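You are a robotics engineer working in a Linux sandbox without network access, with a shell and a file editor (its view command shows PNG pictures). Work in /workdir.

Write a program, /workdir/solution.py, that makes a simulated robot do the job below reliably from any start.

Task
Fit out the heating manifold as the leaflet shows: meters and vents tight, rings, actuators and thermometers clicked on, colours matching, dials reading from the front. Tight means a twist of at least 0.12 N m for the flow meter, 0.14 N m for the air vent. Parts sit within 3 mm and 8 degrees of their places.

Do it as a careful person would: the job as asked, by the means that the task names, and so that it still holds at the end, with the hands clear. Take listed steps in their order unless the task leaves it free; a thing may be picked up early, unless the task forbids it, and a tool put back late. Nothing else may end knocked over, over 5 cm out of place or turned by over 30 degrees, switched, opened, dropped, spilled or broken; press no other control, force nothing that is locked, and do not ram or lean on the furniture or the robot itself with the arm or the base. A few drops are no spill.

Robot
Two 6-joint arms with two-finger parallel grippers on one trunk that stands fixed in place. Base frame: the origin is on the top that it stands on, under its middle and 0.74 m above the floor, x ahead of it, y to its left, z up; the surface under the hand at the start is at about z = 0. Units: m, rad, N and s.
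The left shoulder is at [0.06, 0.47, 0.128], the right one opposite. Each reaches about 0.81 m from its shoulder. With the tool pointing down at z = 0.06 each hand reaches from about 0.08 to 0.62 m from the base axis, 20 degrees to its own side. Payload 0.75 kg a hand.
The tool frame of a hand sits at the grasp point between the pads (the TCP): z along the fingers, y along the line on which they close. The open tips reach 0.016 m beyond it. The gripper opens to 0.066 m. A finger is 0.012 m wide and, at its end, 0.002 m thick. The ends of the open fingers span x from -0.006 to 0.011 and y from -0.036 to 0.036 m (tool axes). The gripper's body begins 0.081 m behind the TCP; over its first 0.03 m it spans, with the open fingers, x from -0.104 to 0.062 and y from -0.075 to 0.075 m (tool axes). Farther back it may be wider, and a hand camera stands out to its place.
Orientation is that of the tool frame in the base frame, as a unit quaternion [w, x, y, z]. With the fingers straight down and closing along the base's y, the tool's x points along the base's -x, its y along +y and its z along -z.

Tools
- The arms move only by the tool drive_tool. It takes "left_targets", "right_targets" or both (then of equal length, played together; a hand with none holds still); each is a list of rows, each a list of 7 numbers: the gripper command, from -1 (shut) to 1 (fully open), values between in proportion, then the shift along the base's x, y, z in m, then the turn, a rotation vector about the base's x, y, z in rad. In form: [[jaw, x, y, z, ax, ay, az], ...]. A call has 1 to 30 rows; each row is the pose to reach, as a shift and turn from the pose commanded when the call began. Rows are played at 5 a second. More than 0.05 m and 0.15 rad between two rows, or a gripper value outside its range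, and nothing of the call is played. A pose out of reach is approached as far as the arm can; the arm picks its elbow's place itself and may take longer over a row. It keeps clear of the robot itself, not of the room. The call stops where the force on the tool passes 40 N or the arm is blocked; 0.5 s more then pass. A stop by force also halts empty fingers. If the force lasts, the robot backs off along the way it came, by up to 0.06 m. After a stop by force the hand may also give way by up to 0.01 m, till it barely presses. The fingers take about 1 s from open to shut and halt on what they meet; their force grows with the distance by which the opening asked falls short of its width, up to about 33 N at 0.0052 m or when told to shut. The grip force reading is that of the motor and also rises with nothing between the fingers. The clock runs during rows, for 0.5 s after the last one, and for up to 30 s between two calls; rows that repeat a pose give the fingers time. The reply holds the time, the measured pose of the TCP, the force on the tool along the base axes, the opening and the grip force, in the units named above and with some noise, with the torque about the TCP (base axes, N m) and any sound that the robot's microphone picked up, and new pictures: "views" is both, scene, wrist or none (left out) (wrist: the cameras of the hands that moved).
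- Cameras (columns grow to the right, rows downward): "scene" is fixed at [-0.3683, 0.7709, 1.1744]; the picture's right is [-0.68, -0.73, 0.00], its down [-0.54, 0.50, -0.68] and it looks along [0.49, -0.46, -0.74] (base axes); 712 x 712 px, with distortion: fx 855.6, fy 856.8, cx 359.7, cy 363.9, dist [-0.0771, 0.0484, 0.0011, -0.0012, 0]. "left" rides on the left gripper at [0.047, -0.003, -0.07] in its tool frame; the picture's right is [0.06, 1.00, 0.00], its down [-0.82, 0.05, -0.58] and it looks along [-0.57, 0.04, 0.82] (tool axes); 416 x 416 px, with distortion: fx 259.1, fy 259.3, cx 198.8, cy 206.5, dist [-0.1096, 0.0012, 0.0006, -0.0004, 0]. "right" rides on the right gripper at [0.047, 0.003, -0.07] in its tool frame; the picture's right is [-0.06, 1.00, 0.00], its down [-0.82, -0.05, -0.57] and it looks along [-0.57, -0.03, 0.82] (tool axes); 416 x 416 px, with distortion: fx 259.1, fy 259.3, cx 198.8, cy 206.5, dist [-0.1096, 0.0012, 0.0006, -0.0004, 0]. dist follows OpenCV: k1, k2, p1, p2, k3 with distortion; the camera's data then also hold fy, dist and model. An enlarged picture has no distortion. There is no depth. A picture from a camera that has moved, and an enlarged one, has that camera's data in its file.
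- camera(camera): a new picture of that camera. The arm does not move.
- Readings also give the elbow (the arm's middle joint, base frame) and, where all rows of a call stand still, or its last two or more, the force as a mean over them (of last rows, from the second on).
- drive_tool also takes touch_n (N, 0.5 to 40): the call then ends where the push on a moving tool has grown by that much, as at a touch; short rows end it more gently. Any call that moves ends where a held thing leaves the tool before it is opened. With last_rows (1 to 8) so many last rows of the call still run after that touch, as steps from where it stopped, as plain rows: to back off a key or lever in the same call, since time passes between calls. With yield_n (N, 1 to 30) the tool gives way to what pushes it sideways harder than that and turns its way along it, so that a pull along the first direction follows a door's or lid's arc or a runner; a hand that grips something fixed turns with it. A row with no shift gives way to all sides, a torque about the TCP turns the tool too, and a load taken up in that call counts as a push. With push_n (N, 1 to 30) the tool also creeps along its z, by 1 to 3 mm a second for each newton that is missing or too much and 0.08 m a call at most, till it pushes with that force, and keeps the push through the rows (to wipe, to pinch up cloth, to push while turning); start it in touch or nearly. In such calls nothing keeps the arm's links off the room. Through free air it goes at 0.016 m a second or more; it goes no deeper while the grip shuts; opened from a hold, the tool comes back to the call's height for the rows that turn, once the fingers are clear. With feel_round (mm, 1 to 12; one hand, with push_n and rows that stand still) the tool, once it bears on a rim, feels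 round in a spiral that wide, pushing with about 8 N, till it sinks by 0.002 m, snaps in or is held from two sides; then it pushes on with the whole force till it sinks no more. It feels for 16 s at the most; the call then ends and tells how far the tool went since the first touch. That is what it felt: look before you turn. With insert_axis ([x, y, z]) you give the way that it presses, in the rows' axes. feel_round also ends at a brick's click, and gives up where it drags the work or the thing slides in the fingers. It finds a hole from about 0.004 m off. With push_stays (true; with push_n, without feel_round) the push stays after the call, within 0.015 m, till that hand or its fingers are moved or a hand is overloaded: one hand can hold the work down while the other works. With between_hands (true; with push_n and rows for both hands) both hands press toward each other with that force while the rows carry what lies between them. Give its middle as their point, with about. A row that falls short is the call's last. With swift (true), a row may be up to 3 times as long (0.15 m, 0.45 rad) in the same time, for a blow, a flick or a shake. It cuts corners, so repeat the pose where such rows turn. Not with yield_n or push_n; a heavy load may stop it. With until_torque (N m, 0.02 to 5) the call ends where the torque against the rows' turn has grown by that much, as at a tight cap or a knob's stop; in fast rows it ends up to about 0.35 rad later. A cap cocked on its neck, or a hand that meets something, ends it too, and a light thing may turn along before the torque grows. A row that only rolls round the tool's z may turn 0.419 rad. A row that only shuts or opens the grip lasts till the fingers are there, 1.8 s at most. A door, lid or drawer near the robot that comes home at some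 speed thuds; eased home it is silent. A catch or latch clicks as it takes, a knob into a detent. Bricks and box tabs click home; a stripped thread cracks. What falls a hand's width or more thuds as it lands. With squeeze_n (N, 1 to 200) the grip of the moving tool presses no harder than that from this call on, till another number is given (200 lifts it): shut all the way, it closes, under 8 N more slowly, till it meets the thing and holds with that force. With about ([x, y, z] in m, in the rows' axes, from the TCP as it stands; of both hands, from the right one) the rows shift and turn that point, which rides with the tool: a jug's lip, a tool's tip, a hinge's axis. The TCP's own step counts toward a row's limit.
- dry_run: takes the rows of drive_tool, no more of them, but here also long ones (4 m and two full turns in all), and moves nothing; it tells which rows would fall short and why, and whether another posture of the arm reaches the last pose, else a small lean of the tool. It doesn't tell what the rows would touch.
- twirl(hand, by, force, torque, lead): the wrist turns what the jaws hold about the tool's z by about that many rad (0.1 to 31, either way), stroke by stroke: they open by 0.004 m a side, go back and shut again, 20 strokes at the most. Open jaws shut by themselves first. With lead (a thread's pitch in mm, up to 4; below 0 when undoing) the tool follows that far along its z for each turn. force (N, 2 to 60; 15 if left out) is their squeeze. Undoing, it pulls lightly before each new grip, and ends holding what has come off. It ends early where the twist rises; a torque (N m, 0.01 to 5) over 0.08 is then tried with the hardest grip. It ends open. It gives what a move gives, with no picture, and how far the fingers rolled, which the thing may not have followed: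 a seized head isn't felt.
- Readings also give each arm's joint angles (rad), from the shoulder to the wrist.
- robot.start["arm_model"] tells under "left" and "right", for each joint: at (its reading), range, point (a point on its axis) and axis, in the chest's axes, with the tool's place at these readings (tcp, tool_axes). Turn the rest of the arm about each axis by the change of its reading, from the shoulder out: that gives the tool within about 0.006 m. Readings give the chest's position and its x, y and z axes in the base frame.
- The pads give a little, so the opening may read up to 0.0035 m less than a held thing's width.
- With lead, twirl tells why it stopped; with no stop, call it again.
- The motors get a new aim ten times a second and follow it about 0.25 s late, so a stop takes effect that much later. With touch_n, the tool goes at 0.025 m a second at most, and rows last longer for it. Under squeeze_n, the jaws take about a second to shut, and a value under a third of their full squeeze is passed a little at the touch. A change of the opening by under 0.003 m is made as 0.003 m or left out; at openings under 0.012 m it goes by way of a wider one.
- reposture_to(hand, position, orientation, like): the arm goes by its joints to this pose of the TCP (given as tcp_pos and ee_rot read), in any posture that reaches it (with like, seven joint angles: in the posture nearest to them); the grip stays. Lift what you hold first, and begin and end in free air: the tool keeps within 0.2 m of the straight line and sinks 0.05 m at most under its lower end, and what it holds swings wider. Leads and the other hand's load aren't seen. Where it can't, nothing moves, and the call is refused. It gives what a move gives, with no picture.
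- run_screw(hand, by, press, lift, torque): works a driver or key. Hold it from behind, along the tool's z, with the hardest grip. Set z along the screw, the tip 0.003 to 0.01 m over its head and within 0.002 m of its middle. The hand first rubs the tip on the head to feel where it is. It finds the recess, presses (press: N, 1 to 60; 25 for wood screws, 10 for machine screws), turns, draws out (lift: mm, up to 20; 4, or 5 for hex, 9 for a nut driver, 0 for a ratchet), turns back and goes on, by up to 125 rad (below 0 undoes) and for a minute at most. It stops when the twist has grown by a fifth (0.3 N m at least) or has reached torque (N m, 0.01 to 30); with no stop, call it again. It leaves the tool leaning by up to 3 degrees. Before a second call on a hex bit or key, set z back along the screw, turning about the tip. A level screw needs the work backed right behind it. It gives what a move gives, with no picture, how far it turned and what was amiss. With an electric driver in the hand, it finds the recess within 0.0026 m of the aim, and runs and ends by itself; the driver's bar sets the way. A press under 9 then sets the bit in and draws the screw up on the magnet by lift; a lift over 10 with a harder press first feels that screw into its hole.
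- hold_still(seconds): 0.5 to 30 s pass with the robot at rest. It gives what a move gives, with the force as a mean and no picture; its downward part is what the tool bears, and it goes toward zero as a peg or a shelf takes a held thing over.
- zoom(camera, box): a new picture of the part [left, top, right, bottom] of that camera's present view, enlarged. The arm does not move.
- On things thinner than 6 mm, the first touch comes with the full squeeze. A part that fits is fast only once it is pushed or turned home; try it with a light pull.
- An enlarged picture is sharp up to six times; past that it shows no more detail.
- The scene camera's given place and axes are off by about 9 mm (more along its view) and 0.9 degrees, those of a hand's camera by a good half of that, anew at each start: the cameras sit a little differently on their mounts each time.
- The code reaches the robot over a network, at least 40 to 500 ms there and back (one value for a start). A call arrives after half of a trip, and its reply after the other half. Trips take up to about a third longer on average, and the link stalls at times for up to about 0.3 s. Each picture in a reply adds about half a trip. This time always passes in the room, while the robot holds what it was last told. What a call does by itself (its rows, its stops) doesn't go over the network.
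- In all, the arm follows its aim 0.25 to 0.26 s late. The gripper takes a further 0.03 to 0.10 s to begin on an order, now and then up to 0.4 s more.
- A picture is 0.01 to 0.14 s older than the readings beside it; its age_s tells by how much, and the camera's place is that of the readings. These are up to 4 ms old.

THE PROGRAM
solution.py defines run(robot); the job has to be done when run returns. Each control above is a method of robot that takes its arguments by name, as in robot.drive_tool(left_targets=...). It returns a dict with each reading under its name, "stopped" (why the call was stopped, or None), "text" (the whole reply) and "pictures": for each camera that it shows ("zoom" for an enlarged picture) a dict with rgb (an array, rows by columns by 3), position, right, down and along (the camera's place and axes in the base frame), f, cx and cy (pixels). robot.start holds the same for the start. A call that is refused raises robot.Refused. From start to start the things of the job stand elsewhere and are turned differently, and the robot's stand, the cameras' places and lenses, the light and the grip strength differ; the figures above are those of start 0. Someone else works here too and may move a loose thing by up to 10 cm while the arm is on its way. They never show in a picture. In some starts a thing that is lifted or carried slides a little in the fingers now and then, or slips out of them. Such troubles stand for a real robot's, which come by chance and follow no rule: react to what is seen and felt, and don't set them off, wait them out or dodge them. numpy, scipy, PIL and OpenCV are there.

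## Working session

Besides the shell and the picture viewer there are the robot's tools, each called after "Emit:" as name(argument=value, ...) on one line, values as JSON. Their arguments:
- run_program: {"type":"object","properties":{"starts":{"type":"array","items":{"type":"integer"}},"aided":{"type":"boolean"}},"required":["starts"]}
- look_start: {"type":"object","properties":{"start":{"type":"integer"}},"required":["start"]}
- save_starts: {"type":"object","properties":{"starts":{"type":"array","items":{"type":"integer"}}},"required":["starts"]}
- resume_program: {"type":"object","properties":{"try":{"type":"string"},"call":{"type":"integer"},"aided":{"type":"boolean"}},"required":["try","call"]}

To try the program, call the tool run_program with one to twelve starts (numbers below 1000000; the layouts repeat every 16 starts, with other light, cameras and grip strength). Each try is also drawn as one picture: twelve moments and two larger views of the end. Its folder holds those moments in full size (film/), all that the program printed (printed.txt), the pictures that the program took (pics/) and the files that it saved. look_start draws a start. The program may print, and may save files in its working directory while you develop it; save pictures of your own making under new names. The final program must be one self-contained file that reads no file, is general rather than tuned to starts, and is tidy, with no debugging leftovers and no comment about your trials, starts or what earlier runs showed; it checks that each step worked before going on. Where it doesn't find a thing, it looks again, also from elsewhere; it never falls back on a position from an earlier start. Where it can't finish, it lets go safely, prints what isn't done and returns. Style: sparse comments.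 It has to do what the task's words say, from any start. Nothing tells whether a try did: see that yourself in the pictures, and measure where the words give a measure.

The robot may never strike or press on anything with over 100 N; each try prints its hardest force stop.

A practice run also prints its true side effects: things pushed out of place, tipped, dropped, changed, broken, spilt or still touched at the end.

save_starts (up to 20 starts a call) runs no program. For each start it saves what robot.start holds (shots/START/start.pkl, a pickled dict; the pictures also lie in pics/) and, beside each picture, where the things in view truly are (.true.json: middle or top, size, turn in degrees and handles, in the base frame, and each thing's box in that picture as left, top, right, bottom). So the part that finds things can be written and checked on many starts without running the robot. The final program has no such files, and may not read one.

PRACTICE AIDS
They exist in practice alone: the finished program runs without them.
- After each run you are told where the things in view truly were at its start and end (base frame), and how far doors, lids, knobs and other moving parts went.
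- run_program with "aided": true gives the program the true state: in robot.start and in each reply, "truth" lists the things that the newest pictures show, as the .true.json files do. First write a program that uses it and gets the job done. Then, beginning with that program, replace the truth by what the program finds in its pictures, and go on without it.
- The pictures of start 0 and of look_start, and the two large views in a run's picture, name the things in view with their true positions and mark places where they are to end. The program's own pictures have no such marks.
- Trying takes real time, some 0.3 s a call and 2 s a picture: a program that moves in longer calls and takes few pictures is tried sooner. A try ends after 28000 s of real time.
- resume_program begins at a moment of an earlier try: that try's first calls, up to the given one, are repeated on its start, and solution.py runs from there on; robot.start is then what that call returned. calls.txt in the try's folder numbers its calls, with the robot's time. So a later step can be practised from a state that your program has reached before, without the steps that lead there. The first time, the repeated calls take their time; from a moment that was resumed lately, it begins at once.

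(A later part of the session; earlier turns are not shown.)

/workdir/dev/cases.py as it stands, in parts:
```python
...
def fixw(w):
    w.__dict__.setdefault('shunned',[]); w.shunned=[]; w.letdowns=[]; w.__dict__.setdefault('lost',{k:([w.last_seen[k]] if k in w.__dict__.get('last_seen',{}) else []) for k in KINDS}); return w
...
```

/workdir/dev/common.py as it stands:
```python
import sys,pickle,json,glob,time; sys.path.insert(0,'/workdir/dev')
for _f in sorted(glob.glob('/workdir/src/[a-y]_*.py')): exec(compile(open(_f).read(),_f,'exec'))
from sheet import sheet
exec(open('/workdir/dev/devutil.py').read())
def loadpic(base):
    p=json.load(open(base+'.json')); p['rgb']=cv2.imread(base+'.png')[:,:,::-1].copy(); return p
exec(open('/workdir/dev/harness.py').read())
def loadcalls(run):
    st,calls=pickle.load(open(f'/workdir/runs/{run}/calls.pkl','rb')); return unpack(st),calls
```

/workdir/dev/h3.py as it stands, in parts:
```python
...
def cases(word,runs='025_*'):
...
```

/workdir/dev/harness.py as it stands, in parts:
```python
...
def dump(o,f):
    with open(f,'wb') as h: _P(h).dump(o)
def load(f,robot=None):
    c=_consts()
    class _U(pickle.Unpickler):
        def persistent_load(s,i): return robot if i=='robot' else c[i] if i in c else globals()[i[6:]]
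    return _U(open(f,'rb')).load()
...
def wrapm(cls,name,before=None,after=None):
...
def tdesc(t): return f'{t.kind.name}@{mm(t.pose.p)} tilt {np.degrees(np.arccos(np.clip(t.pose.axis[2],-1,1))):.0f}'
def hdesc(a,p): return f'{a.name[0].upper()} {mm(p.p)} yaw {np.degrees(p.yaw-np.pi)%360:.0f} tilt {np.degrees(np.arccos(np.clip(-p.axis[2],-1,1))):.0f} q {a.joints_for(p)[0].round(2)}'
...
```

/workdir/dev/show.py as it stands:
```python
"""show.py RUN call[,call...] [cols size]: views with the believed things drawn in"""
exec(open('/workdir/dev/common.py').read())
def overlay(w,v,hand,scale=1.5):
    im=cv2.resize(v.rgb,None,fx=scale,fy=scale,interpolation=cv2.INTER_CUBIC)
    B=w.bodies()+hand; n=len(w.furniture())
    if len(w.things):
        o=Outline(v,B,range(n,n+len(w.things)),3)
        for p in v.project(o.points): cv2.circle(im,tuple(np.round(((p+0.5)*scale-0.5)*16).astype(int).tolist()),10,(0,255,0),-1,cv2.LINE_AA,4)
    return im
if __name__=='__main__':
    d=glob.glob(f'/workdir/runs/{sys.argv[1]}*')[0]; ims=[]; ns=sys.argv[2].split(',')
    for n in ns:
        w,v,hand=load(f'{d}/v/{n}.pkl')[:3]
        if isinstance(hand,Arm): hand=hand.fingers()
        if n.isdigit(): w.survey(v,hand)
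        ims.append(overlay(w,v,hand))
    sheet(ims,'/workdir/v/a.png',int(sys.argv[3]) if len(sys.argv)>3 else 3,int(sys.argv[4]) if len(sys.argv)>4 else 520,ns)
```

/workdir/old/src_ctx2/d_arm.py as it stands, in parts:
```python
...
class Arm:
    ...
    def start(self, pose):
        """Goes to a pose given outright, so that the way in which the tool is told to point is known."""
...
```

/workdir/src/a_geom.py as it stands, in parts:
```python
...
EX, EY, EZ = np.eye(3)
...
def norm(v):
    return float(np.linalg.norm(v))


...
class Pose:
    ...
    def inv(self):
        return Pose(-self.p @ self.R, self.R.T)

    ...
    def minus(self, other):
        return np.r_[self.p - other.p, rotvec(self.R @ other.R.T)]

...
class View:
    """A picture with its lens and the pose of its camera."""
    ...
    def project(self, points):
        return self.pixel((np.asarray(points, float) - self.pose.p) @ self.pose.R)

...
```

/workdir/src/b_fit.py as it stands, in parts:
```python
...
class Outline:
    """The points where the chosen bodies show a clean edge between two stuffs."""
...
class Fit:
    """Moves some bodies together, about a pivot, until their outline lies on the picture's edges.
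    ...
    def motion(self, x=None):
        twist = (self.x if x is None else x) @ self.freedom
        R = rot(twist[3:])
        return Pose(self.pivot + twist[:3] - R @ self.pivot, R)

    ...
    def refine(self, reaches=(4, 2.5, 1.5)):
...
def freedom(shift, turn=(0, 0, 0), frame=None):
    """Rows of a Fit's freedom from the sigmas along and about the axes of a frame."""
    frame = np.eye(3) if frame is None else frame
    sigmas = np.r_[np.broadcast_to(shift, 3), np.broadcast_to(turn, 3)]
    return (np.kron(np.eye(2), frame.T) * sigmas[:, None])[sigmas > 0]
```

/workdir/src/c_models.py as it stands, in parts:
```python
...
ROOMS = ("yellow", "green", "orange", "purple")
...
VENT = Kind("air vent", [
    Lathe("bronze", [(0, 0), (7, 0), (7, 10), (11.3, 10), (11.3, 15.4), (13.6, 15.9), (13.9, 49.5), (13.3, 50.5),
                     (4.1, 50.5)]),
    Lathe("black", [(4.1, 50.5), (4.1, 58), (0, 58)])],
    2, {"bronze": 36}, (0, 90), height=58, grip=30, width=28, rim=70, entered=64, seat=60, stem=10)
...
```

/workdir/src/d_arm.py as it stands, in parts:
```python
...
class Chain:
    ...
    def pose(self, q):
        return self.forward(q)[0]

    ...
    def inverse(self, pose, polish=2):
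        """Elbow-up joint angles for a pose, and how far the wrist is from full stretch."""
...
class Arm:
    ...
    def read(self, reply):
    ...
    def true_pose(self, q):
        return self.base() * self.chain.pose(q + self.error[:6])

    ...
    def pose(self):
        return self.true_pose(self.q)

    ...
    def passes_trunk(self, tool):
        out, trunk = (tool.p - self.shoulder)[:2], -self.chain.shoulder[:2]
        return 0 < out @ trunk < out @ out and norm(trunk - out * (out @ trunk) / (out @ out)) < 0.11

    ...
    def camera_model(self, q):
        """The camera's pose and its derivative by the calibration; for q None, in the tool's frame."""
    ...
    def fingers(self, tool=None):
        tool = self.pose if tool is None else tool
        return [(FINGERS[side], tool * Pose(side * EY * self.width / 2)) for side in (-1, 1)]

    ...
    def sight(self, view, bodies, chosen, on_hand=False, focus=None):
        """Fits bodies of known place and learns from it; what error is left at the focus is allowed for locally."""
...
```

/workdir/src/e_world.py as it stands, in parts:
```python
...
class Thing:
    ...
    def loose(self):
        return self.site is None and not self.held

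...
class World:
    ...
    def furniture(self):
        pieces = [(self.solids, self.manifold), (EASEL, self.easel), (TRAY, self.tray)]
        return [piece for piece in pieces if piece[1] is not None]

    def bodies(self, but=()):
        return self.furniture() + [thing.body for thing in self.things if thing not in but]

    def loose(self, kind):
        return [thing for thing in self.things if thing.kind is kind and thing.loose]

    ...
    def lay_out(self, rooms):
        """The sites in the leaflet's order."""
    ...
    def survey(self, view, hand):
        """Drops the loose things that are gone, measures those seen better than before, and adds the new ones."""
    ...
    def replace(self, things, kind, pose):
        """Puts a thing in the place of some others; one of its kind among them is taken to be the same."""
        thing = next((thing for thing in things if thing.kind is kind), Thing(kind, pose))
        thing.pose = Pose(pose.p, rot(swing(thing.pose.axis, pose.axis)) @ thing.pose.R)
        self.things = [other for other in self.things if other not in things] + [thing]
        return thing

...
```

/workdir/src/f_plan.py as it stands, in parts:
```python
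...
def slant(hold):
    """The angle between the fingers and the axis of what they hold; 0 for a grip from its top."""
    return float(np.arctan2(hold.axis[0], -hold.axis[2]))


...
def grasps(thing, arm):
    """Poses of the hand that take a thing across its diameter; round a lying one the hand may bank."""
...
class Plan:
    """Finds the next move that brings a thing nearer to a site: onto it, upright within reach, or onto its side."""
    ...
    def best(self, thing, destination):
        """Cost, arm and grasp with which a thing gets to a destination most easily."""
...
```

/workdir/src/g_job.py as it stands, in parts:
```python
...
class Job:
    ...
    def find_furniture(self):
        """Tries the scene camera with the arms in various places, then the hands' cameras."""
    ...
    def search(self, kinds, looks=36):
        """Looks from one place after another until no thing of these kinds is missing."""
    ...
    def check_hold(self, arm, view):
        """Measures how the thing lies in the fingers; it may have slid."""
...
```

View /workdir/v/a.png

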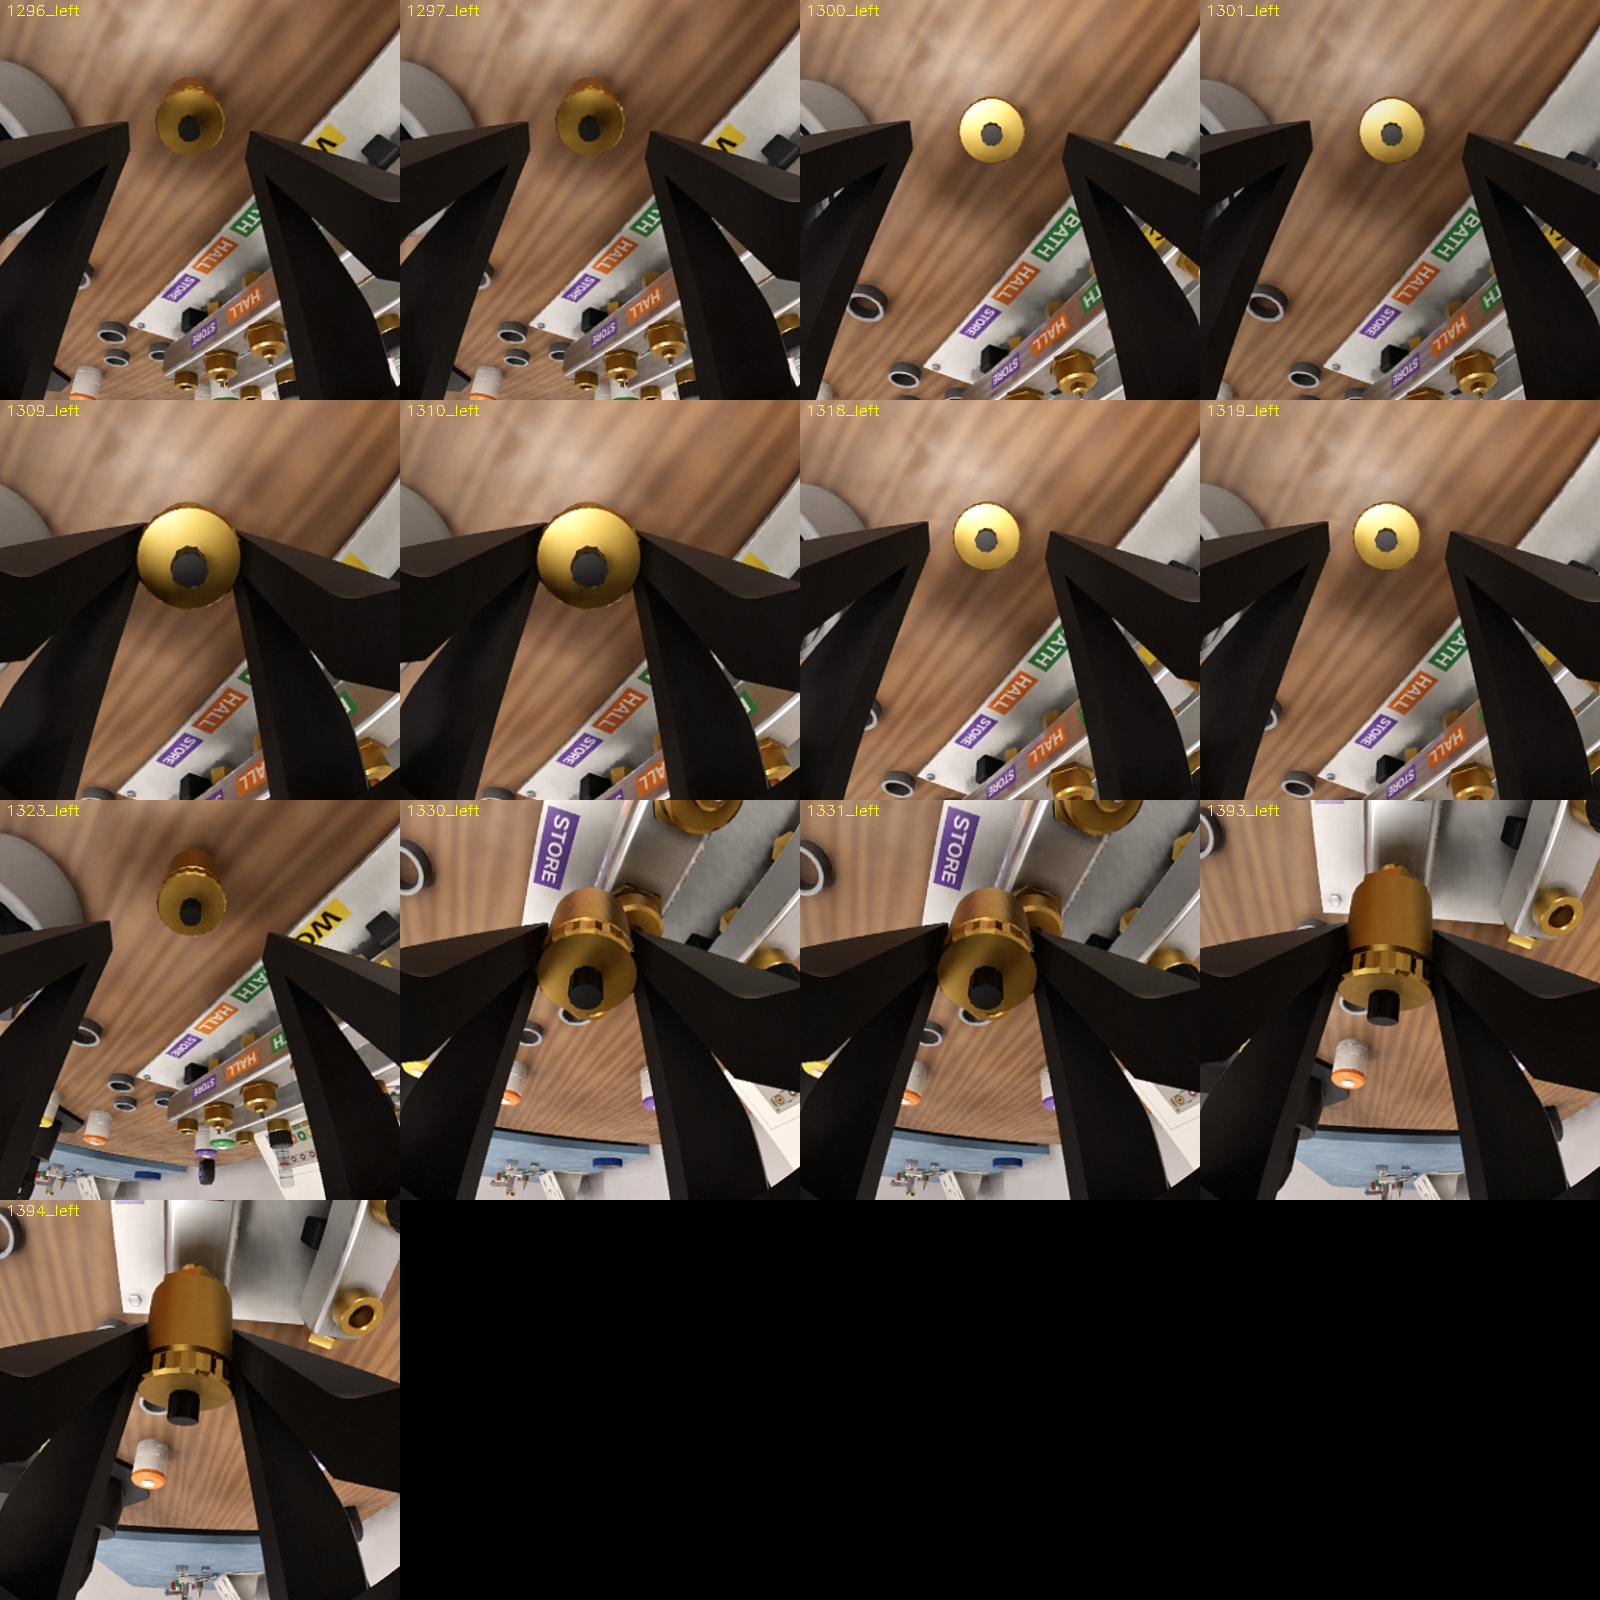

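```bash
cd /workdir; export OMP_NUM_THREADS=1 OPENBLAS_NUM_THREADS=1; grep -l "no free way" runs/039*/log.txt; for f in $(grep -l "no free way" runs/039*/log.txt); do n=$(grep -n "no free way" $f | head -1 | cut -d: -f1); sed -n "$((n-14)),$((n+2))p" $f | cut -c1-200; echo; done
cat > dev/m1.py <<'E'
exec(open('/workdir/dev/cases.py').read())
r='038_start1203'
for n in (550,):
    job=load(f'/workdir/runs/{r}/ck_{n}.pkl'); w=fixw(job.world)
    site=next(s for s in w.sites if not s.done); t=min(w.loose(site.kind),key=lambda t:t.pose.p[2])
    print(tdesc(t),[mm(a.shoulder) for a in job.arms])
    p=Plan(w,job.arms,t,site)
    for d in (p.onto_site,p.onto_table):
        c,a,g=p.best(t,d); print(d.__name__,c,a and hdesc(a,g),a and a.passes_trunk(g))
E
python dev/m1.py
```

```text
runs/039_start1222/log.txt
[1082 1461s]    bear 0 miss [-0.2  0.  -0. ] F [-0.3 -0.2 -1. ] origin z 60.8
[1086 1464s]    site True 62.5 158/1.00 TRUE[-0.7 -1.3 -0.9] tilt 0 z 0.068
[1086 1464s] -- fasten
[1086 1464s] done adapter ring for purple
[1086 1464s] ===== yellow actuator on its valve real 1522
[1086 1464s] -- fetch
[1087 1464s]    permits True cramp -442.2 L [  68.2 -141.3   44.4] yaw 105 tilt 11 q [ 1.53  1.04  0.49 -0.02  1.42 -2.89] every row is in reach
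[1087 1464s] choose yellow actuator@[  69.4 -145.7   -0. ] tilt 0 L [  68.2 -141.3   44.4] yaw 105 tilt 11 q [ 1.53  1.04  0.49 -0.02  1.42 -2.89]
[1091 1485s]    sight False 0/0.00 cam change [0. 0. 0. 0. 0. 0.] local [0. 0. 0.]
[1092 1485s]    permits True cramp -441.0 L [  70.  -139.9   44.8] yaw 105 tilt 11 q [ 1.53  1.03  0.51 -0.02  1.41 -2.9 ] every row is in reach
[1095 1489s]    settle 1.7 of 2.0 in 2
[1098 1493s]    settle 0.4 of 1.1 in 2
[1099 1495s]    shut 40.7
[1100 1496s] -- deliver
[1100 1496s] PRINT Trying again after: no free way
[1100 1496s] MISHAP w 40.7 L [  71.  -138.8   55.4] yaw 105 tilt 11 q [ 1.53  1.04  0.45 -0.03  1.47 -2.9 ]
[1101 1504s]    bear 0 miss [-0.2 -0.8 -5. ] F [  0.3 -16.1  -1. ] origin z 8.1
Traceback (most recent call last):
  File "/workdir/dev/m1.py", line 4, in <module>
    job=load(f'/workdir/runs/{r}/ck_{n}.pkl'); w=fixw(job.world)
  File "<string>", line 50, in load
FileNotFoundError: [Errno 2] No such file or directory: '/workdir/runs/038_start1203/ck_550.pkl'
```

```bash
cd /workdir; cat > dev/m2.py <<'E'
import re,glob,collections,numpy as np
rows=[]
for f in sorted(glob.glob('/workdir/runs/0[234]*/log.txt')):
    if int(f.split('/')[-2][:3])<25: continue
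    L=open(f).read().split('\n'); site=None
    for i,l in enumerate(L):
        m=re.search(r'===== (.*?) (for|on)',l)
        if m: site=m[1]
        m=re.search(r'insert \[.*?\] ([LR]) \[.*?\] yaw (\d+) tilt (\d+) q \[(.*?)\]',l)
        if m and site:
            n=0;bad=''
            for k in L[i+1:]:
                if 'bear 3 ' in k: n+=1
                if 'PRINT' in k: bad=k.split('PRINT')[1][:70]; break
                if ' site ' in k or '=====' in k or '--' in k: break
            q=np.array(m[4].split(),float)
            rows.append((site.split()[-1],int(m[3]),q[2],n,bad,f.split('/')[-2],l.split()[0]))
print(len(rows))
for kind in ('meter','vent','collar','ring','actuator','thermometer'):
    for tl in ((0,5),(5,60)):
        for qq in ((0,0.55),(0.55,0.8),(0.8,4)):
            s=[r for r in rows if r[0]==kind and tl[0]<=r[1]<tl[1] and qq[0]<=r[2]<qq[1]]
            if s: print(kind,'tilt',tl,'elbow',qq,len(s),dict(sorted(collections.Counter(r[3] for r in s).items())),'bad',sum(bool(r[4]) for r in s))
for r in rows:
    if r[4] or r[3]>2: print(r)
E
python dev/m2.py
```

```text
1169
meter tilt (0, 5) elbow (0.55, 0.8) 15 {1: 14, 2: 1} bad 0
meter tilt (0, 5) elbow (0.8, 4) 125 {1: 122, 2: 2, 4: 1} bad 0
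meter tilt (5, 60) elbow (0, 0.55) 8 {1: 8} bad 0
meter tilt (5, 60) elbow (0.55, 0.8) 37 {1: 37} bad 0
meter tilt (5, 60) elbow (0.8, 4) 48 {1: 47, 2: 1} bad 0
vent tilt (0, 5) elbow (0.8, 4) 85 {1: 83, 2: 1, 3: 1} bad 0
vent tilt (5, 60) elbow (0, 0.55) 8 {1: 8} bad 0
vent tilt (5, 60) elbow (0.55, 0.8) 11 {1: 10, 2: 1} bad 0
vent tilt (5, 60) elbow (0.8, 4) 17 {1: 13, 2: 3, 4: 1} bad 0
collar tilt (0, 5) elbow (0.55, 0.8) 7 {1: 6, 2: 1} bad 0
collar tilt (0, 5) elbow (0.8, 4) 132 {1: 115, 2: 13, 4: 3, 5: 1} bad 0
collar tilt (5, 60) elbow (0.55, 0.8) 10 {1: 9, 2: 1} bad 0
collar tilt (5, 60) elbow (0.8, 4) 82 {1: 71, 2: 7, 4: 1, 6: 3} bad 2
ring tilt (0, 5) elbow (0.55, 0.8) 10 {1: 10} bad 0
ring tilt (0, 5) elbow (0.8, 4) 164 {1: 154, 2: 9, 5: 1} bad 1
ring tilt (5, 60) elbow (0.55, 0.8) 25 {1: 19, 2: 5, 6: 1} bad 2
ring tilt (5, 60) elbow (0.8, 4) 44 {1: 41, 2: 2, 4: 1} bad 0
actuator tilt (0, 5) elbow (0.55, 0.8) 21 {1: 21} bad 0
actuator tilt (0, 5) elbow (0.8, 4) 151 {1: 139, 2: 12} bad 0
actuator tilt (5, 60) elbow (0, 0.55) 3 {1: 3} bad 0
actuator tilt (5, 60) elbow (0.55, 0.8) 23 {1: 20, 2: 3} bad 0
actuator tilt (5, 60) elbow (0.8, 4) 24 {1: 24} bad 0
thermometer tilt (0, 5) elbow (0.8, 4) 113 {1: 113} bad 0
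thermometer tilt (5, 60) elbow (0.8, 4) 6 {1: 6} bad 0
('vent', 0, np.float64(1.62), 3, '', '027_start12', '[598')
('collar', 0, np.float64(1.55), 5, '', '027_start13', '[845')
('meter', 0, np.float64(1.1), 4, '', '027_start7', '[458')
('ring', 11, np.float64(0.74), 6, ' Trying again after: the adapter ring caught on the rim', '029_start31', '[1054')
('ring', 9, np.float64(0.62), 2, ' Trying again after: the adapter ring stuck on its way', '029_start31', '[1109')
('collar', 12, np.float64(1.32), 6, ' Trying again after: the lock collar caught on the rim', '034_start1001', '[1056')
('collar', 12, np.float64(1.42), 6, ' Trying again after: the lock collar stuck on its way', '034_start1001', '[1101')
('ring', 0, np.float64(1.48), 1, ' Trying again after: the adapter ring stuck on its way', '034_start1001', '[1264')
('collar', 0, np.float64(1.37), 4, '', '034_start1002', '[941')
('collar', 12, np.float64(1.59), 4, '', '034_start1004', '[924')
('vent', 12, np.float64(1.59), 4, '', '034_start1010', '[625')
('collar', 12, np.float64(1.38), 6, '', '034_start1010', '[951')
('ring', 11, np.float64(2.3), 4, '', '038_start1206', '[858')
('collar', 0, np.float64(1.05), 4, '', '039_start1218', '[1026')
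('collar', 0, np.float64(1.37), 4, '', '039_start1226', '[1067')
('ring', 0, np.float64(1.23), 5, '', '039_start1231', '[2344')
```

Emit:
save_starts(starts=[2003])

```text
shots/2003: start.pkl, pics/000_scene.true.json, pics/000_right.true.json, pics/000_left.true.json
```

```bash
cd /workdir; ls runs/041_start2003/pics | grep png | sort -n | head -40 | tr '\n' ' '; cat runs/041_start2003/pics/1394_left.json | head -c 900; echo; sed -n 1255,1375p runs/041_start2003/calls.txt | awk '{printf "%s:%s:%s ",$1,$2,substr($4,1,3)}'
```

```text
000_left.png 000_right.png 000_scene.png 006_scene.png 009_right.png 010_right.png 012_right.png 013_right.png 016_right.png 017_right.png 019_right.png 022_right.png 023_right.png 025_right.png 026_right.png 029_right.png 030_right.png 034_left.png 035_left.png 038_left.png 041_left.png 042_left.png 044_left.png 045_left.png 048_left.png 049_left.png 051_left.png 052_left.png 055_left.png 056_left.png 059_left.png 060_left.png 063_left.png 064_left.png 070_right.png 071_right.png 073_right.png 074_right.png 080_left.png 081_left.png {"position": [0.2146, -0.0597, 0.1859], "right": [0.9995, 0.0288, 0.0167], "down": [0.008, -0.6943, 0.7196], "along": [0.0323, -0.7191, -0.6942], "f": 259.1, "cx": 198.8, "cy": 206.5, "fy": 259.3, "dist": [-0.1096, 0.0012, 0.0006, -0.0004, 0], "model": "radial", "age_s": 0.036}
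1255:1288.5:dri 1256:1290.3:dri 1257:1291.9:dri 1258:1292.0:cam 1259:1292.1:cam 1260:1293.1:dry 1261:1293.2:dry 1262:1295.4:dri 1263:1295.5:cam 1264:1296.1:dry 1265:1297.7:dri 1266:1298.9:dri 1267:1299.9:dri 1268:1301.2:dri 1269:1305.5:dri 1270:1305.6:cam 1271:1305.7:cam 1272:1308.6:dri 1273:1310.0:dri 1274:1311.0:dri 1275:1311.9:dri 1276:1313.5:dri 1277:1314.7:dri 1278:1316.1:dri 1279:1317.1:dri 1280:1318.4:dri 1281:1319.5:dri 1282:1320.5:dri 1283:1321.7:dri 1284:1323.1:dri 1285:1324.3:dri 1286:1325.7:dri 1287:1326.7:dri 1288:1327.6:dri 1289:1328.6:dri 1290:1329.6:dri 1291:1330.8:dri 1292:1332.0:dri 1293:1333.1:dri 1294:1334.5:dri 1295:1335.5:dri 1296:1336.8:dri 1297:1337.9:dri 1298:1338.9:dri 1299:1339.9:dri 1300:1341.5:dri 1301:1342.6:dri 1302:1344.0:dri 1303:1345.0:dri 1304:1346.1:dri 1305:1347.1:dri 1306:1348.0:dri 1307:1349.0:dri 1308:1350.8:dri 1309:1352.0:dri 1310:1353.6:dri 1311:1354.5:dri 1312:1355.8:dri 1313:1356.8:dri 1314:1357.8:dri 1315:1359.0:dri 1316:1360.6:dri 1317:1361.6:dri 1318:1362.6:dri 1319:1363.5:dri 1320:1364.7:dri 1321:1365.7:dri 1322:1366.7:dri 1323:1367.7:dri 1324:1368.8:dri 1325:1370.0:dri 1326:1371.4:dri 1327:1372.4:dri 1328:1373.4:dri 1329:1375.2:dri 1330:1376.0:rep 1331:1378.1:dri 1332:1378.2:cam 1333:1378.3:cam 1334:1380.0:dri 1335:1381.0:dri 1336:1382.0:dri 1337:1382.9:dri 1338:1384.5:dri 1339:1385.5:dri 1340:1386.7:dri 1341:1388.1:dri 1342:1389.2:dri 1343:1390.2:dri 1344:1391.2:dri 1345:1392.4:dri 1346:1394.2:dri 1347:1395.3:dri 1348:1396.9:dri 1349:1397.9:dri 1350:1399.7:dri 1351:1399.8:cam 1352:1399.9:cam 1353:1401.8:dri 1354:1403.2:dri 1355:1404.0:rep 1356:1406.5:dri 1357:1406.6:cam 1358:1406.7:cam 1359:1406.8:cam 1360:1408.4:dry 1361:1412.5:dri 1362:1412.6:cam 1363:1412.7:cam 1364:1414.8:dri 1365:1416.0:dri 1366:1417.2:dri 1367:1418.6:dri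 1368:1419.1:dry 1369:1423.8:dri 1370:1423.8:cam 1371:1424.0:cam 1372:1425.7:dri 1373:1426.9:dri 1374:1427.8:dri 1375:1429.0:dri 
```

```bash
cd /workdir; export OMP_NUM_THREADS=1 OPENBLAS_NUM_THREADS=1; cat > dev/m3.py <<'E'
exec(open('/workdir/dev/cases.py').read())
R='/workdir/runs/041_start2003/pics/'
class Fake: start=pickle.load(open('/workdir/shots/2003/start.pkl','rb')); Refused=KeyError
job=Job(Fake()); w=job.world; arm=job.arms[0]
w.find_furniture(View(loadpic(R+'006_scene')),0.012)
ns=sorted(int(os.path.basename(f).split('_')[0]) for f in glob.glob(R+'*_left.png'))
ns=[n for n in ns if n and n+1 not in ns]
def view_of(n):
    v=View(loadpic(R+f'{n:03d}_left')); arm.reading=v.given*arm.mount.inv(); v.q=arm.q=arm.chain.inverse(arm.reading)[0]; v.pose=arm.camera_model(v.q)[0]; return v
arm.width=0.066
for k,n in enumerate(ns[:7]):
    v=view_of(n)
    if k<2: arm.sight(v,arm.fingers(Pose()),[0,1],on_hand=True)
    print(n,arm.sight(v,w.furniture()+arm.fingers(),[0]))
w.lay_out(list(ROOMS)); site=w.sites[5]
def width_of(v):
    best=None
    for wd in (0.024,0.027,0.034,0.037,0.040,0.049,0.052,0.066):
        arm.width=wd; f=Fit(v,arm.fingers(),[0,1],v.pose.p,freedom(0.0003),5).refine((3,))
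        if best is None or f.count>best[0]: best=f.count,wd
    return best[1]
tip=lambda q: arm.true_pose(q)(EZ*0.045)
q1=view_of(1331).q; import copy
for k,n in enumerate(n for n in ns[7:] if n<=1331):
    v=view_of(n); arm.width=width_of(v)
    ok=arm.sight(v,w.furniture()+arm.fingers(),[0],focus=site.pose.p+EZ*0.015 if n==1331 else None)
    if k%12==0 or n>1300: print(n,ok,arm.width,mm(tip(q1)),mm(arm.local),flush=True)
dump((w,job.arms),'/workdir/v/m3.pkl') if False else None
arm.robot=job.arms[1].robot=job.robot=None
dump(job,'/workdir/v/m3.pkl')
E
time python dev/m3.py
```

```text
35 True
38 True
42 True
45 True
49 True
52 True
56 True
60 True 0.066 [214.5 -75.5  66.9] [0. 0. 0.]
361 True 0.024 [213.8 -75.4  67. ] [0. 0. 0.]
543 True 0.034 [213.9 -75.1  67. ] [0. 0. 0.]
669 True 0.052 [214.  -75.   66.8] [0. 0. 0.]
766 True 0.052 [213.9 -75.   66.7] [0. 0. 0.]
864 True 0.052 [213.9 -75.1  66.7] [0. 0. 0.]
961 True 0.052 [213.9 -75.1  66.7] [0. 0. 0.]
1057 True 0.052 [213.9 -75.1  66.7] [0. 0. 0.]
1152 True 0.052 [213.9 -75.1  66.7] [0. 0. 0.]
1253 True 0.052 [213.9 -75.1  66.7] [0. 0. 0.]
1301 True 0.052 [213.9 -75.1  66.7] [0. 0. 0.]
1310 True 0.027 [213.9 -75.1  66.7] [0. 0. 0.]
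1319 True 0.04 [213.9 -75.1  66.7] [0. 0. 0.]
1323 True 0.052 [213.9 -75.1  66.7] [0. 0. 0.]
1331 True 0.027 [213.4 -75.   66.6] [-0.4  0.1 -0. ]
real	0m21.827s
user	0m20.942s
sys	0m0.754s
```

```bash
cd /workdir; export OMP_NUM_THREADS=1 OPENBLAS_NUM_THREADS=1; cat dev/s1.py; cat > dev/m4.py <<'E'
exec(open('/workdir/dev/cases.py').read())
R='/workdir/runs/041_start2003/pics/'
job=load('/workdir/v/m3.pkl'); w=job.world; arm=job.arms[0]
def view_of(n):
    v=View(loadpic(R+f'{n:03d}_left')); arm.reading=v.given*arm.mount.inv(); v.q=arm.q=arm.chain.inverse(arm.reading)[0]; v.pose=arm.camera_model(v.q)[0]; return v
FITS=[]
wrapm(Fit,'refine',None,lambda r,f,*a,**k: FITS.append(f))
def draw(v,bodies,ch,col,im):
    for u in v.project(Outline(v,bodies,ch,2).points): cv2.circle(im,tuple(np.round((u+.5)*2-.5).astype(int)),1,col,-1)
v=view_of(1323); arm.width=0.052
w.survey(v,arm.fingers()); t=min(w.loose(VENT),key=lambda t:norm(t.middle-v.pose.p)); print(tdesc(t),hdesc(arm,arm.pose))
g=min(grasps(t,arm),key=lambda g:norm(g.minus(arm.pose)[3:])); print(hdesc(arm,g))
arm.held,arm.hold,t.held=t,g.inv()*t.pose,True; arm.hold.p-=EY*arm.hold(EZ*VENT.grip)[1]; arm.width=0.027
ims=[]
for n in (1331,1394):
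    v=view_of(n); h=arm.hold; t.pose=arm.pose*h; arm.sight(v,w.bodies()+arm.fingers(),[0])
    im=cv2.resize(v.rgb,None,fx=2,fy=2,interpolation=cv2.INTER_CUBIC)
    draw(v,[(VENT.solids,arm.pose*h)]+w.furniture()+arm.fingers(),[0],(255,0,0),im)
    job.check_hold(arm,v)
    print(n,hdesc(arm,arm.pose),[(f.count,round(f.share,2),P6((f.motion()*arm.pose*h).minus(arm.pose*h))) for f in FITS[-2:]],P6(arm.hold.minus(h)),np.degrees(slant(arm.hold)))
    draw(v,[t.body]+w.furniture()+arm.fingers(),[0,1],(0,255,0),im); ims.append(im)
cv2.imwrite('/workdir/v/a.png',np.hstack(ims)[:,:,::-1])
E
python dev/m4.py
```

```text
"""s1.py run:call[s|h] ... : plain views with believed things drawn before the survey"""
exec(open('/workdir/dev/show.py').read().split("if __name__")[0])
ims=[];names=[]
for spec in sys.argv[2:]:
    run,n=spec.split(':'); d=load(glob.glob(f'/workdir/runs/{run}/v/{n}.pkl')[0]); w,v,hand=d[:3]
    if isinstance(hand,Arm): hand.held.pose=hand.pose*hand.hold; hand=hand.fingers()
    ims.append(overlay(w,v,hand)); names.append(spec[4:])
sheet(ims,'/workdir/v/a.png',int(sys.argv[1]),500,names)
air vent@[98.4 79.8  0.2] tilt 0 L [98.4 80.5 92.4] yaw 300 tilt 11 q [ 1.54  0.08  1.96 -0.13  0.92  0.52]
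L [98.6 79.6 48.1] yaw 300 tilt 11 q [ 1.55  0.16  2.03 -0.15  0.78  0.55]
1331 L [211.2 -65.8 110.6] yaw 285 tilt 12 q [ 1.32  0.57  1.14 -0.02  1.21 -0.02] [(89, 0.39, array([-0. , -0.5, -0. ,  0. ,  0. ,  0. ])), (187, 0.82, array([ 0.5, -3.5,  1.6, -5.1, -0.9, -0.1]))] [-3.7 -0.5 -0.9  0.5 -5.2 -0. ] -6.273909048311959
1394 L [ 229.1 -119.9  128.6] yaw 270 tilt 11 q [ 1.3   1.    0.28  0.03  1.67 -0.3 ] [(42, 0.17, array([-0.2,  0.4,  0. ,  0. ,  0. ,  0. ])), (169, 0.6, array([ 0.5, 16.6,  3.5, 26.5, -1.1,  0.3]))] [15.6  0.6 -6.7 -1.2 26.5 -0. ] -32.76897576147123
```

View /workdir/v/a.png

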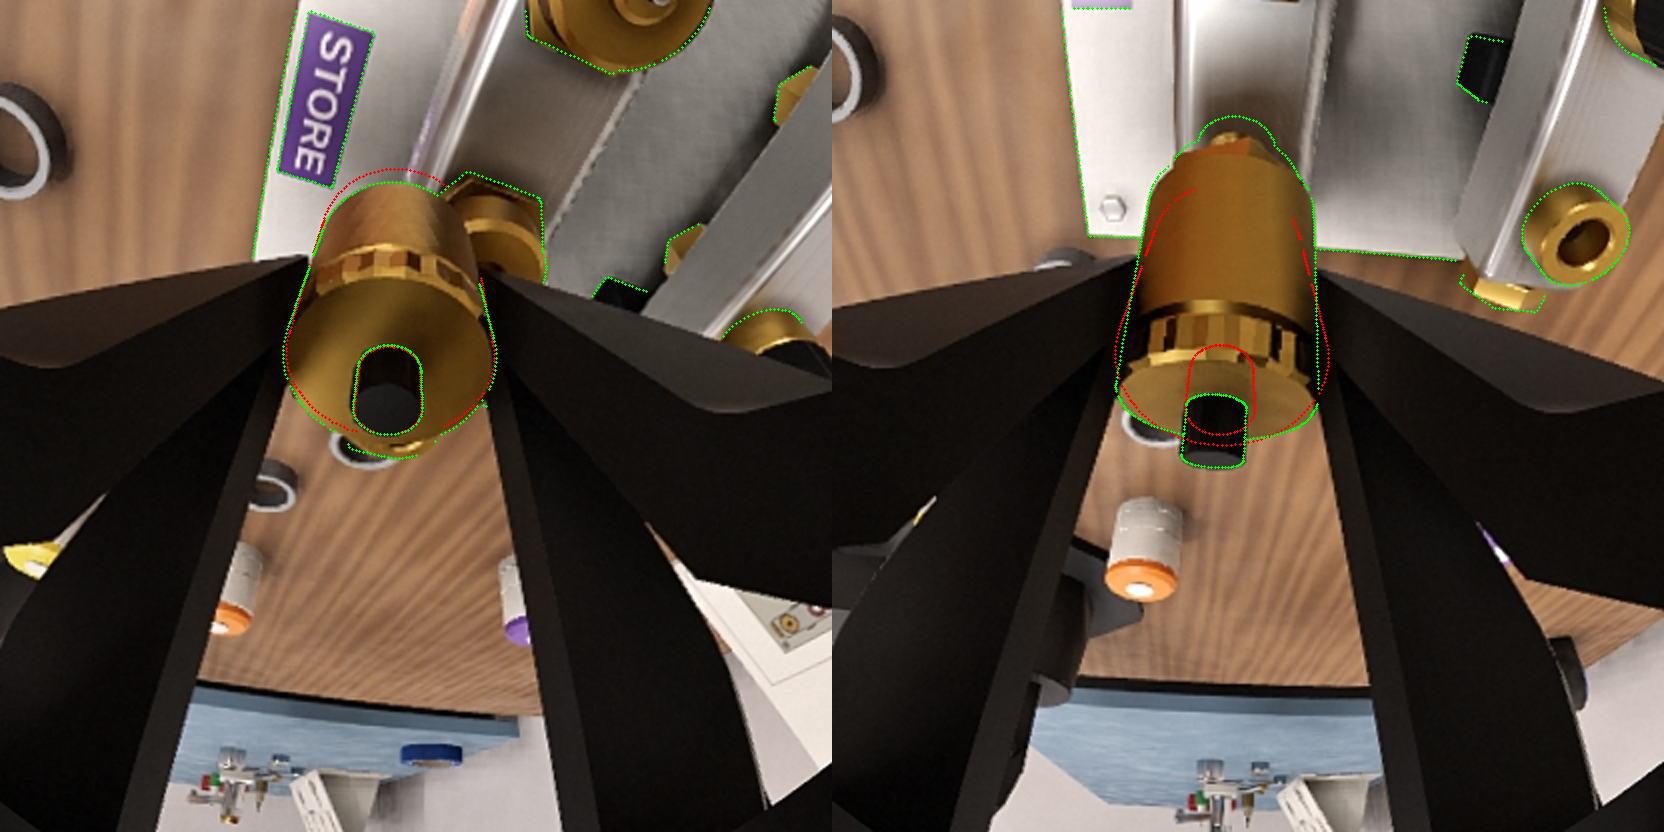

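```bash
cd /workdir; export OMP_NUM_THREADS=1 OPENBLAS_NUM_THREADS=1; cat > dev/m5.py <<'E'
import pickle,glob,numpy as np
n=0
for f in sorted(glob.glob('/workdir/runs/0[234]*/calls.pkl')):
    if int(f.split('/')[-2][:3])<25: continue
    try: st,calls=pickle.load(open(f,'rb'))
    except Exception as e: print(f,e); continue
    pos={s:np.array(st[s+'_tcp_pos']) for s in('left','right')}
    for k,name,kw,r in calls:
        if not isinstance(r,dict): continue
        for s in pos:
            if s+'_tcp_pos' not in r: continue
            p=np.array(r[s+'_tcp_pos'])
            if name=='drive_tool' and s+'_targets' in kw:
                n+=1; d=p-pos[s]-kw[s+'_targets'][-1][1:4]
                if np.linalg.norm(d)>0.02: print(f.split('/')[-2],k,s,(p*1000).round(),(d*1000).round(),np.round(r[s+'_joint angles'],2) if s+'_joint angles' in r else '',r.get('stopped'),'|',r['text'][:100].replace('\n',' '))
            pos[s]=p
print(n)
E
python dev/m5.py | cut -c1-330 | tail -40
```

```text
039_start1231 2222 left [267. 142. 112.] [ 2. -8. 21.] [ 0.99  0.14  0.    1.79  0.03  1.18 -1.02] None | t: 4378.2 left_tcp_pos: [0.2673, 0.1423, 0.1121] left_ee_rot: [0.017, 0.843, 0.537, -0.013] left_ft_
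039_start1231 2235 left [266. 144.  79.] [ -7.  12. -25.] [ 1.    0.18  0.    1.85  0.03  1.09 -1.02] None | t: 4394.9 left_tcp_pos: [0.2663, 0.1437, 0.0789] left_ee_rot: [0.01, 0.842, 0.539, -0.012] left_ft_f
039_start1231 2253 left [268.  87. 118.] [-5. -8. 26.] [1.06 0.28 0.   1.56 0.03 1.26 0.34] None | t: 4418.0 left_tcp_pos: [0.2685, 0.0874, 0.1182] left_ee_rot: [0.003, 0.347, 0.938, -0.021] left_ft_
039_start1231 2263 left [270.  89.  84.] [ -5.  12. -30.] [1.05 0.33 0.   1.62 0.03 1.18 0.34] None | t: 4431.5 left_tcp_pos: [0.2703, 0.0887, 0.0838] left_ee_rot: [-0.002, 0.344, 0.939, -0.015] left_ft
039_start1231 2302 right [273.  38.  78.] [ -5.  -9. -43.] [ 1.18  0.8   0.    0.82 -0.01  1.55 -0.72] None | t: 4496.3 left_tcp_pos: [0.2381, 0.676, 0.251] left_ee_rot: [0.013, -0.443, 0.896, -0.009] left_ft_f
039_start1231 2349 right [274. -18.  87.] [ 1.  4. 21.] [ 1.14  0.56  0.    1.22 -0.02  1.38 -1.02] None | t: 4572.5 left_tcp_pos: [0.238, 0.6758, 0.2514] left_ee_rot: [0.014, -0.442, 0.897, -0.009] left_ft_
039_start1231 2351 right [273. -19.  82.] [ -2.  -4. -22.] [ 1.14  0.57  0.    1.23 -0.02  1.38 -1.02] None | t: 4575.4 left_tcp_pos: [0.238, 0.6758, 0.2514] left_ee_rot: [0.014, -0.442, 0.897, -0.009] left_ft_
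039_start1231 2355 right [274. -19.  87.] [ 1.  4. 21.] [ 1.14  0.56  0.    1.22 -0.02  1.38 -1.03] None | t: 4580.4 left_tcp_pos: [0.238, 0.6758, 0.2514] left_ee_rot: [0.014, -0.442, 0.897, -0.009] left_ft_
039_start1231 2357 right [273. -19.  82.] [ -2.  -4. -22.] [ 1.14  0.57  0.    1.22 -0.02  1.38 -1.02] None | t: 4583.2 left_tcp_pos: [0.238, 0.6758, 0.2514] left_ee_rot: [0.014, -0.442, 0.897, -0.009] left_ft_
039_start1231 2360 right [277. -20.  89.] [ 4.  2. 23.] [ 1.13  0.56  0.    1.22 -0.03  1.38 -1.02] None | t: 4587.0 left_tcp_pos: [0.238, 0.6758, 0.2514] left_ee_rot: [0.014, -0.442, 0.897, -0.009] left_ft_
039_start1231 2368 right [273. -17.  88.] [ 1.  5. 22.] [ 1.14  0.56  0.    1.22 -0.03  1.38 -1.02] None | t: 4597.9 left_tcp_pos: [0.2379, 0.6758, 0.2514] left_ee_rot: [0.014, -0.442, 0.897, -0.009] left_ft
039_start1231 2380 right [272. -19.  77.] [ -6. -11. -37.] [ 1.14  0.57  0.    1.24 -0.02  1.36 -1.02] None | t: 4615.1 left_tcp_pos: [0.2379, 0.6758, 0.2514] left_ee_rot: [0.014, -0.442, 0.897, -0.009] left_ft
039_start1231 2387 right [ 134. -320.   83.] [ 2.  3. 22.] [ 1.14 -0.52  0.    2.56 -0.03  1.12  0.03] None | t: 4624.5 left_tcp_pos: [0.2379, 0.6758, 0.2514] left_ee_rot: [0.014, -0.442, 0.897, -0.009] left_ft
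039_start1231 2416 left [269. 145. 143.] [-3. -7. 27.] [ 0.98 -0.01  0.    1.89  0.05  1.04 -0.01] None | t: 4671.4 left_tcp_pos: [0.2692, 0.1453, 0.143] left_ee_rot: [0.088, 0.46, 0.881, -0.071] left_ft_fo
039_start1231 2425 left [269. 145. 114.] [-10.  19. -36.] [ 0.98  0.02  0.    1.95  0.04  0.96 -0.01] None | t: 4684.1 left_tcp_pos: [0.2689, 0.1454, 0.1145] left_ee_rot: [0.086, 0.462, 0.88, -0.068] left_ft_f
039_start1231 2437 right [ 370. -162.  190.] [  27. -113.    4.] [ 0.79  0.14  0.    1.53 -0.02  1.29 -0.05] stopped in row 5 (right hand): the held thing left the tool; the commanded pose is now the measured one | t: 4707.5 left_tcp_pos: [0.2404, 0.6765, 0.2508] left_ee_rot: [0.014, -0.444, 0.896, -0.007] left_ft
039_start1231 2480 left [273.  89. 143.] [ 4. -5. 26.] [1.04 0.27 0.   1.5  0.04 1.35 0.06] None | t: 4780.8 left_tcp_pos: [0.2726, 0.0892, 0.1428] left_ee_rot: [0.0, 0.469, 0.883, -0.023] left_ft_fo
039_start1231 2491 left [269.  90. 112.] [ -4.  11. -32.] [1.05 0.29 0.   1.58 0.04 1.26 0.07] None | t: 4794.7 left_tcp_pos: [0.2687, 0.0899, 0.1121] left_ee_rot: [0.0, 0.467, 0.884, -0.021] left_ft_fo
039_start1231 2550 left [271.  32. 138.] [-1. -7. 20.] [1.11 0.44 0.   1.25 0.04 1.43 0.13] None | t: 4892.2 left_tcp_pos: [0.2706, 0.0322, 0.1382] left_ee_rot: [0.0, 0.466, 0.885, -0.022] left_ft_fo
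039_start1231 2559 left [270.  33. 113.] [ -3.  10. -36.] [1.11 0.46 0.   1.31 0.03 1.36 0.13] None | t: 4905.1 left_tcp_pos: [0.2699, 0.0332, 0.1131] left_ee_rot: [-0.001, 0.469, 0.883, -0.018] left_ft
039_start1231 2584 right [275. -20. 106.] [ -8. -11. -48.] [ 1.13  0.55  0.    1.17 -0.02  1.45  0.02] None | t: 4947.1 left_tcp_pos: [0.2376, 0.6789, 0.2515] left_ee_rot: [0.012, -0.44, 0.898, -0.009] left_ft_
039_start1231 4072 left [268. 201. 101.] [ -8.  14. -27.] [ 0.9   0.02  0.    1.98  0.03  1.13 -0.35] None | t: 8305.8 left_tcp_pos: [0.2683, 0.201, 0.1013] left_ee_rot: [0.002, 0.576, 0.817, -0.016] left_ft_f
040_start1232 210 right [ 451. -319.   85.] [ 1.  7. 23.] [0.36 0.28 0.   1.68 0.02 1.18 0.06] None | t: 404.2 left_tcp_pos: [0.2416, 0.6809, 0.2538] left_ee_rot: [0.015, -0.405, 0.914, 0.015] left_ft_f
040_start1232 237 left [ 191. -219.   44.] [ -1.   5. -31.] [ 1.45  0.96  0.    0.81 -0.36  0.7   0.52] None | t: 450.9 left_tcp_pos: [0.1911, -0.2187, 0.0437] left_ee_rot: [0.307, 0.495, 0.791, -0.186] left_ft_
040_start1232 239 left [120. 168. 232.] [-2. -3. 33.] [ 1.83 -0.31  0.    2.06 -0.76  1.35 -0.6 ] None | t: 458.2 left_tcp_pos: [0.12, 0.1678, 0.2325] left_ee_rot: [0.226, 0.895, 0.255, 0.288] left_ft_forc
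040_start1236 212 right [183. 241.  31.] [  6.  -3. -22.] [ 1.43  1.08  0.    0.6  -0.15  0.74 -2.91] None | t: 473.6 left_tcp_pos: [0.2343, 0.6728, 0.2485] left_ee_rot: [-0.014, -0.399, 0.917, 0.007] left_ft_
040_start1236 213 right [181. 242.  32.] [-0.  3. 24.] [ 1.43  1.08  0.    0.6  -0.14  0.74 -2.92] None | t: 474.9 left_tcp_pos: [0.2343, 0.6728, 0.2485] left_ee_rot: [-0.014, -0.399, 0.917, 0.007] left_ft_
040_start1236 215 right [180. 242.  28.] [ -8.  -1. -21.] [ 1.43  1.09  0.    0.6  -0.13  0.75 -2.93] None | t: 477.6 left_tcp_pos: [0.2344, 0.6729, 0.2486] left_ee_rot: [-0.014, -0.399, 0.917, 0.007] left_ft_
040_start1236 219 right [ 451. -412.  134.] [-3.  5. 33.] [-0.11  0.33  0.    1.56  0.53  1.58 -2.4 ] None | t: 489.4 left_tcp_pos: [0.2346, 0.6731, 0.2487] left_ee_rot: [-0.014, -0.4, 0.916, 0.007] left_ft_fo
040_start1238 139 right [442. -22.  53.] [ -2.  -3. -24.] [0.83 0.85 0.   0.82 0.12 1.34 2.64] None | t: 233.3 left_tcp_pos: [0.2403, 0.6702, 0.2504] left_ee_rot: [0.004, -0.42, 0.907, -0.014] left_ft_f
040_start1238 140 right [ 210. -106.   88.] [ 6.  3. 28.] [ 1.46  0.52  0.    1.51 -0.58  1.68  2.35] None | t: 237.7 left_tcp_pos: [0.2403, 0.6702, 0.2504] left_ee_rot: [0.004, -0.42, 0.907, -0.014] left_ft_f
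040_start1238 235 left [111. 238. 193.] [ -1. -10.  25.] [ 1.9  -0.2   0.    2.13 -0.68  1.7  -0.73] None | t: 415.6 left_tcp_pos: [0.1113, 0.2381, 0.1927] left_ee_rot: [-0.007, 0.895, 0.193, 0.402] left_ft_f
040_start1240 171 left [ 125. -111.   57.] [ -0.   3. -20.] [1.46 0.76 0.   0.98 0.   1.21 0.14] None | t: 335.0 left_tcp_pos: [0.1253, -0.1107, 0.0569] left_ee_rot: [0.066, 0.608, 0.788, -0.071] left_ft_
040_start1240 173 left [102. 124.  63.] [ 1. -4. 26.] [ 1.45  0.    0.    2.17 -0.01  0.77  0.15] None | t: 339.3 left_tcp_pos: [0.1021, 0.1238, 0.0634] left_ee_rot: [0.073, 0.604, 0.79, -0.072] left_ft_fo
040_start1242 178 right [ 163. -341.   97.] [ 3.  4. 23.] [ 0.06 -0.29  0.    2.6   0.67  1.43  0.64] None | t: 344.5 left_tcp_pos: [0.2521, 0.6711, 0.2517] left_ee_rot: [0.018, -0.389, 0.921, -0.007] left_ft_
040_start1245 135 right [ 343. -247.   74.] [ 5.  5. 19.] [ 0.52  0.55  0.    1.48  0.28  1.79 -2.58] None | t: 263.3 left_tcp_pos: [0.2358, 0.6742, 0.2515] left_ee_rot: [0.0, -0.423, 0.906, 0.003] left_ft_for
040_start1245 164 right [ 280. -358.   89.] [ 2.  4. 28.] [ 0.52 -0.28  0.    2.35 -0.07  1.02  0.07] None | t: 305.6 left_tcp_pos: [0.2356, 0.6742, 0.2517] left_ee_rot: [0.001, -0.423, 0.906, 0.003] left_ft_f
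040_start1247 116 right [ 371. -160.   84.] [-1.  8. 20.] [ 0.79  0.25  0.    1.75 -0.01  0.96 -0.05] None | t: 220.8 left_tcp_pos: [0.2443, 0.6706, 0.2505] left_ee_rot: [0.013, -0.437, 0.899, -0.012] left_ft_
040_start1247 150 right [ 450. -329.   85.] [-3.  8. 18.] [ 0.35  0.28  0.    1.68 -0.02  1.2   0.04] None | t: 274.4 left_tcp_pos: [0.2437, 0.6705, 0.2508] left_ee_rot: [0.013, -0.436, 0.9, -0.012] left_ft_fo
88256
```

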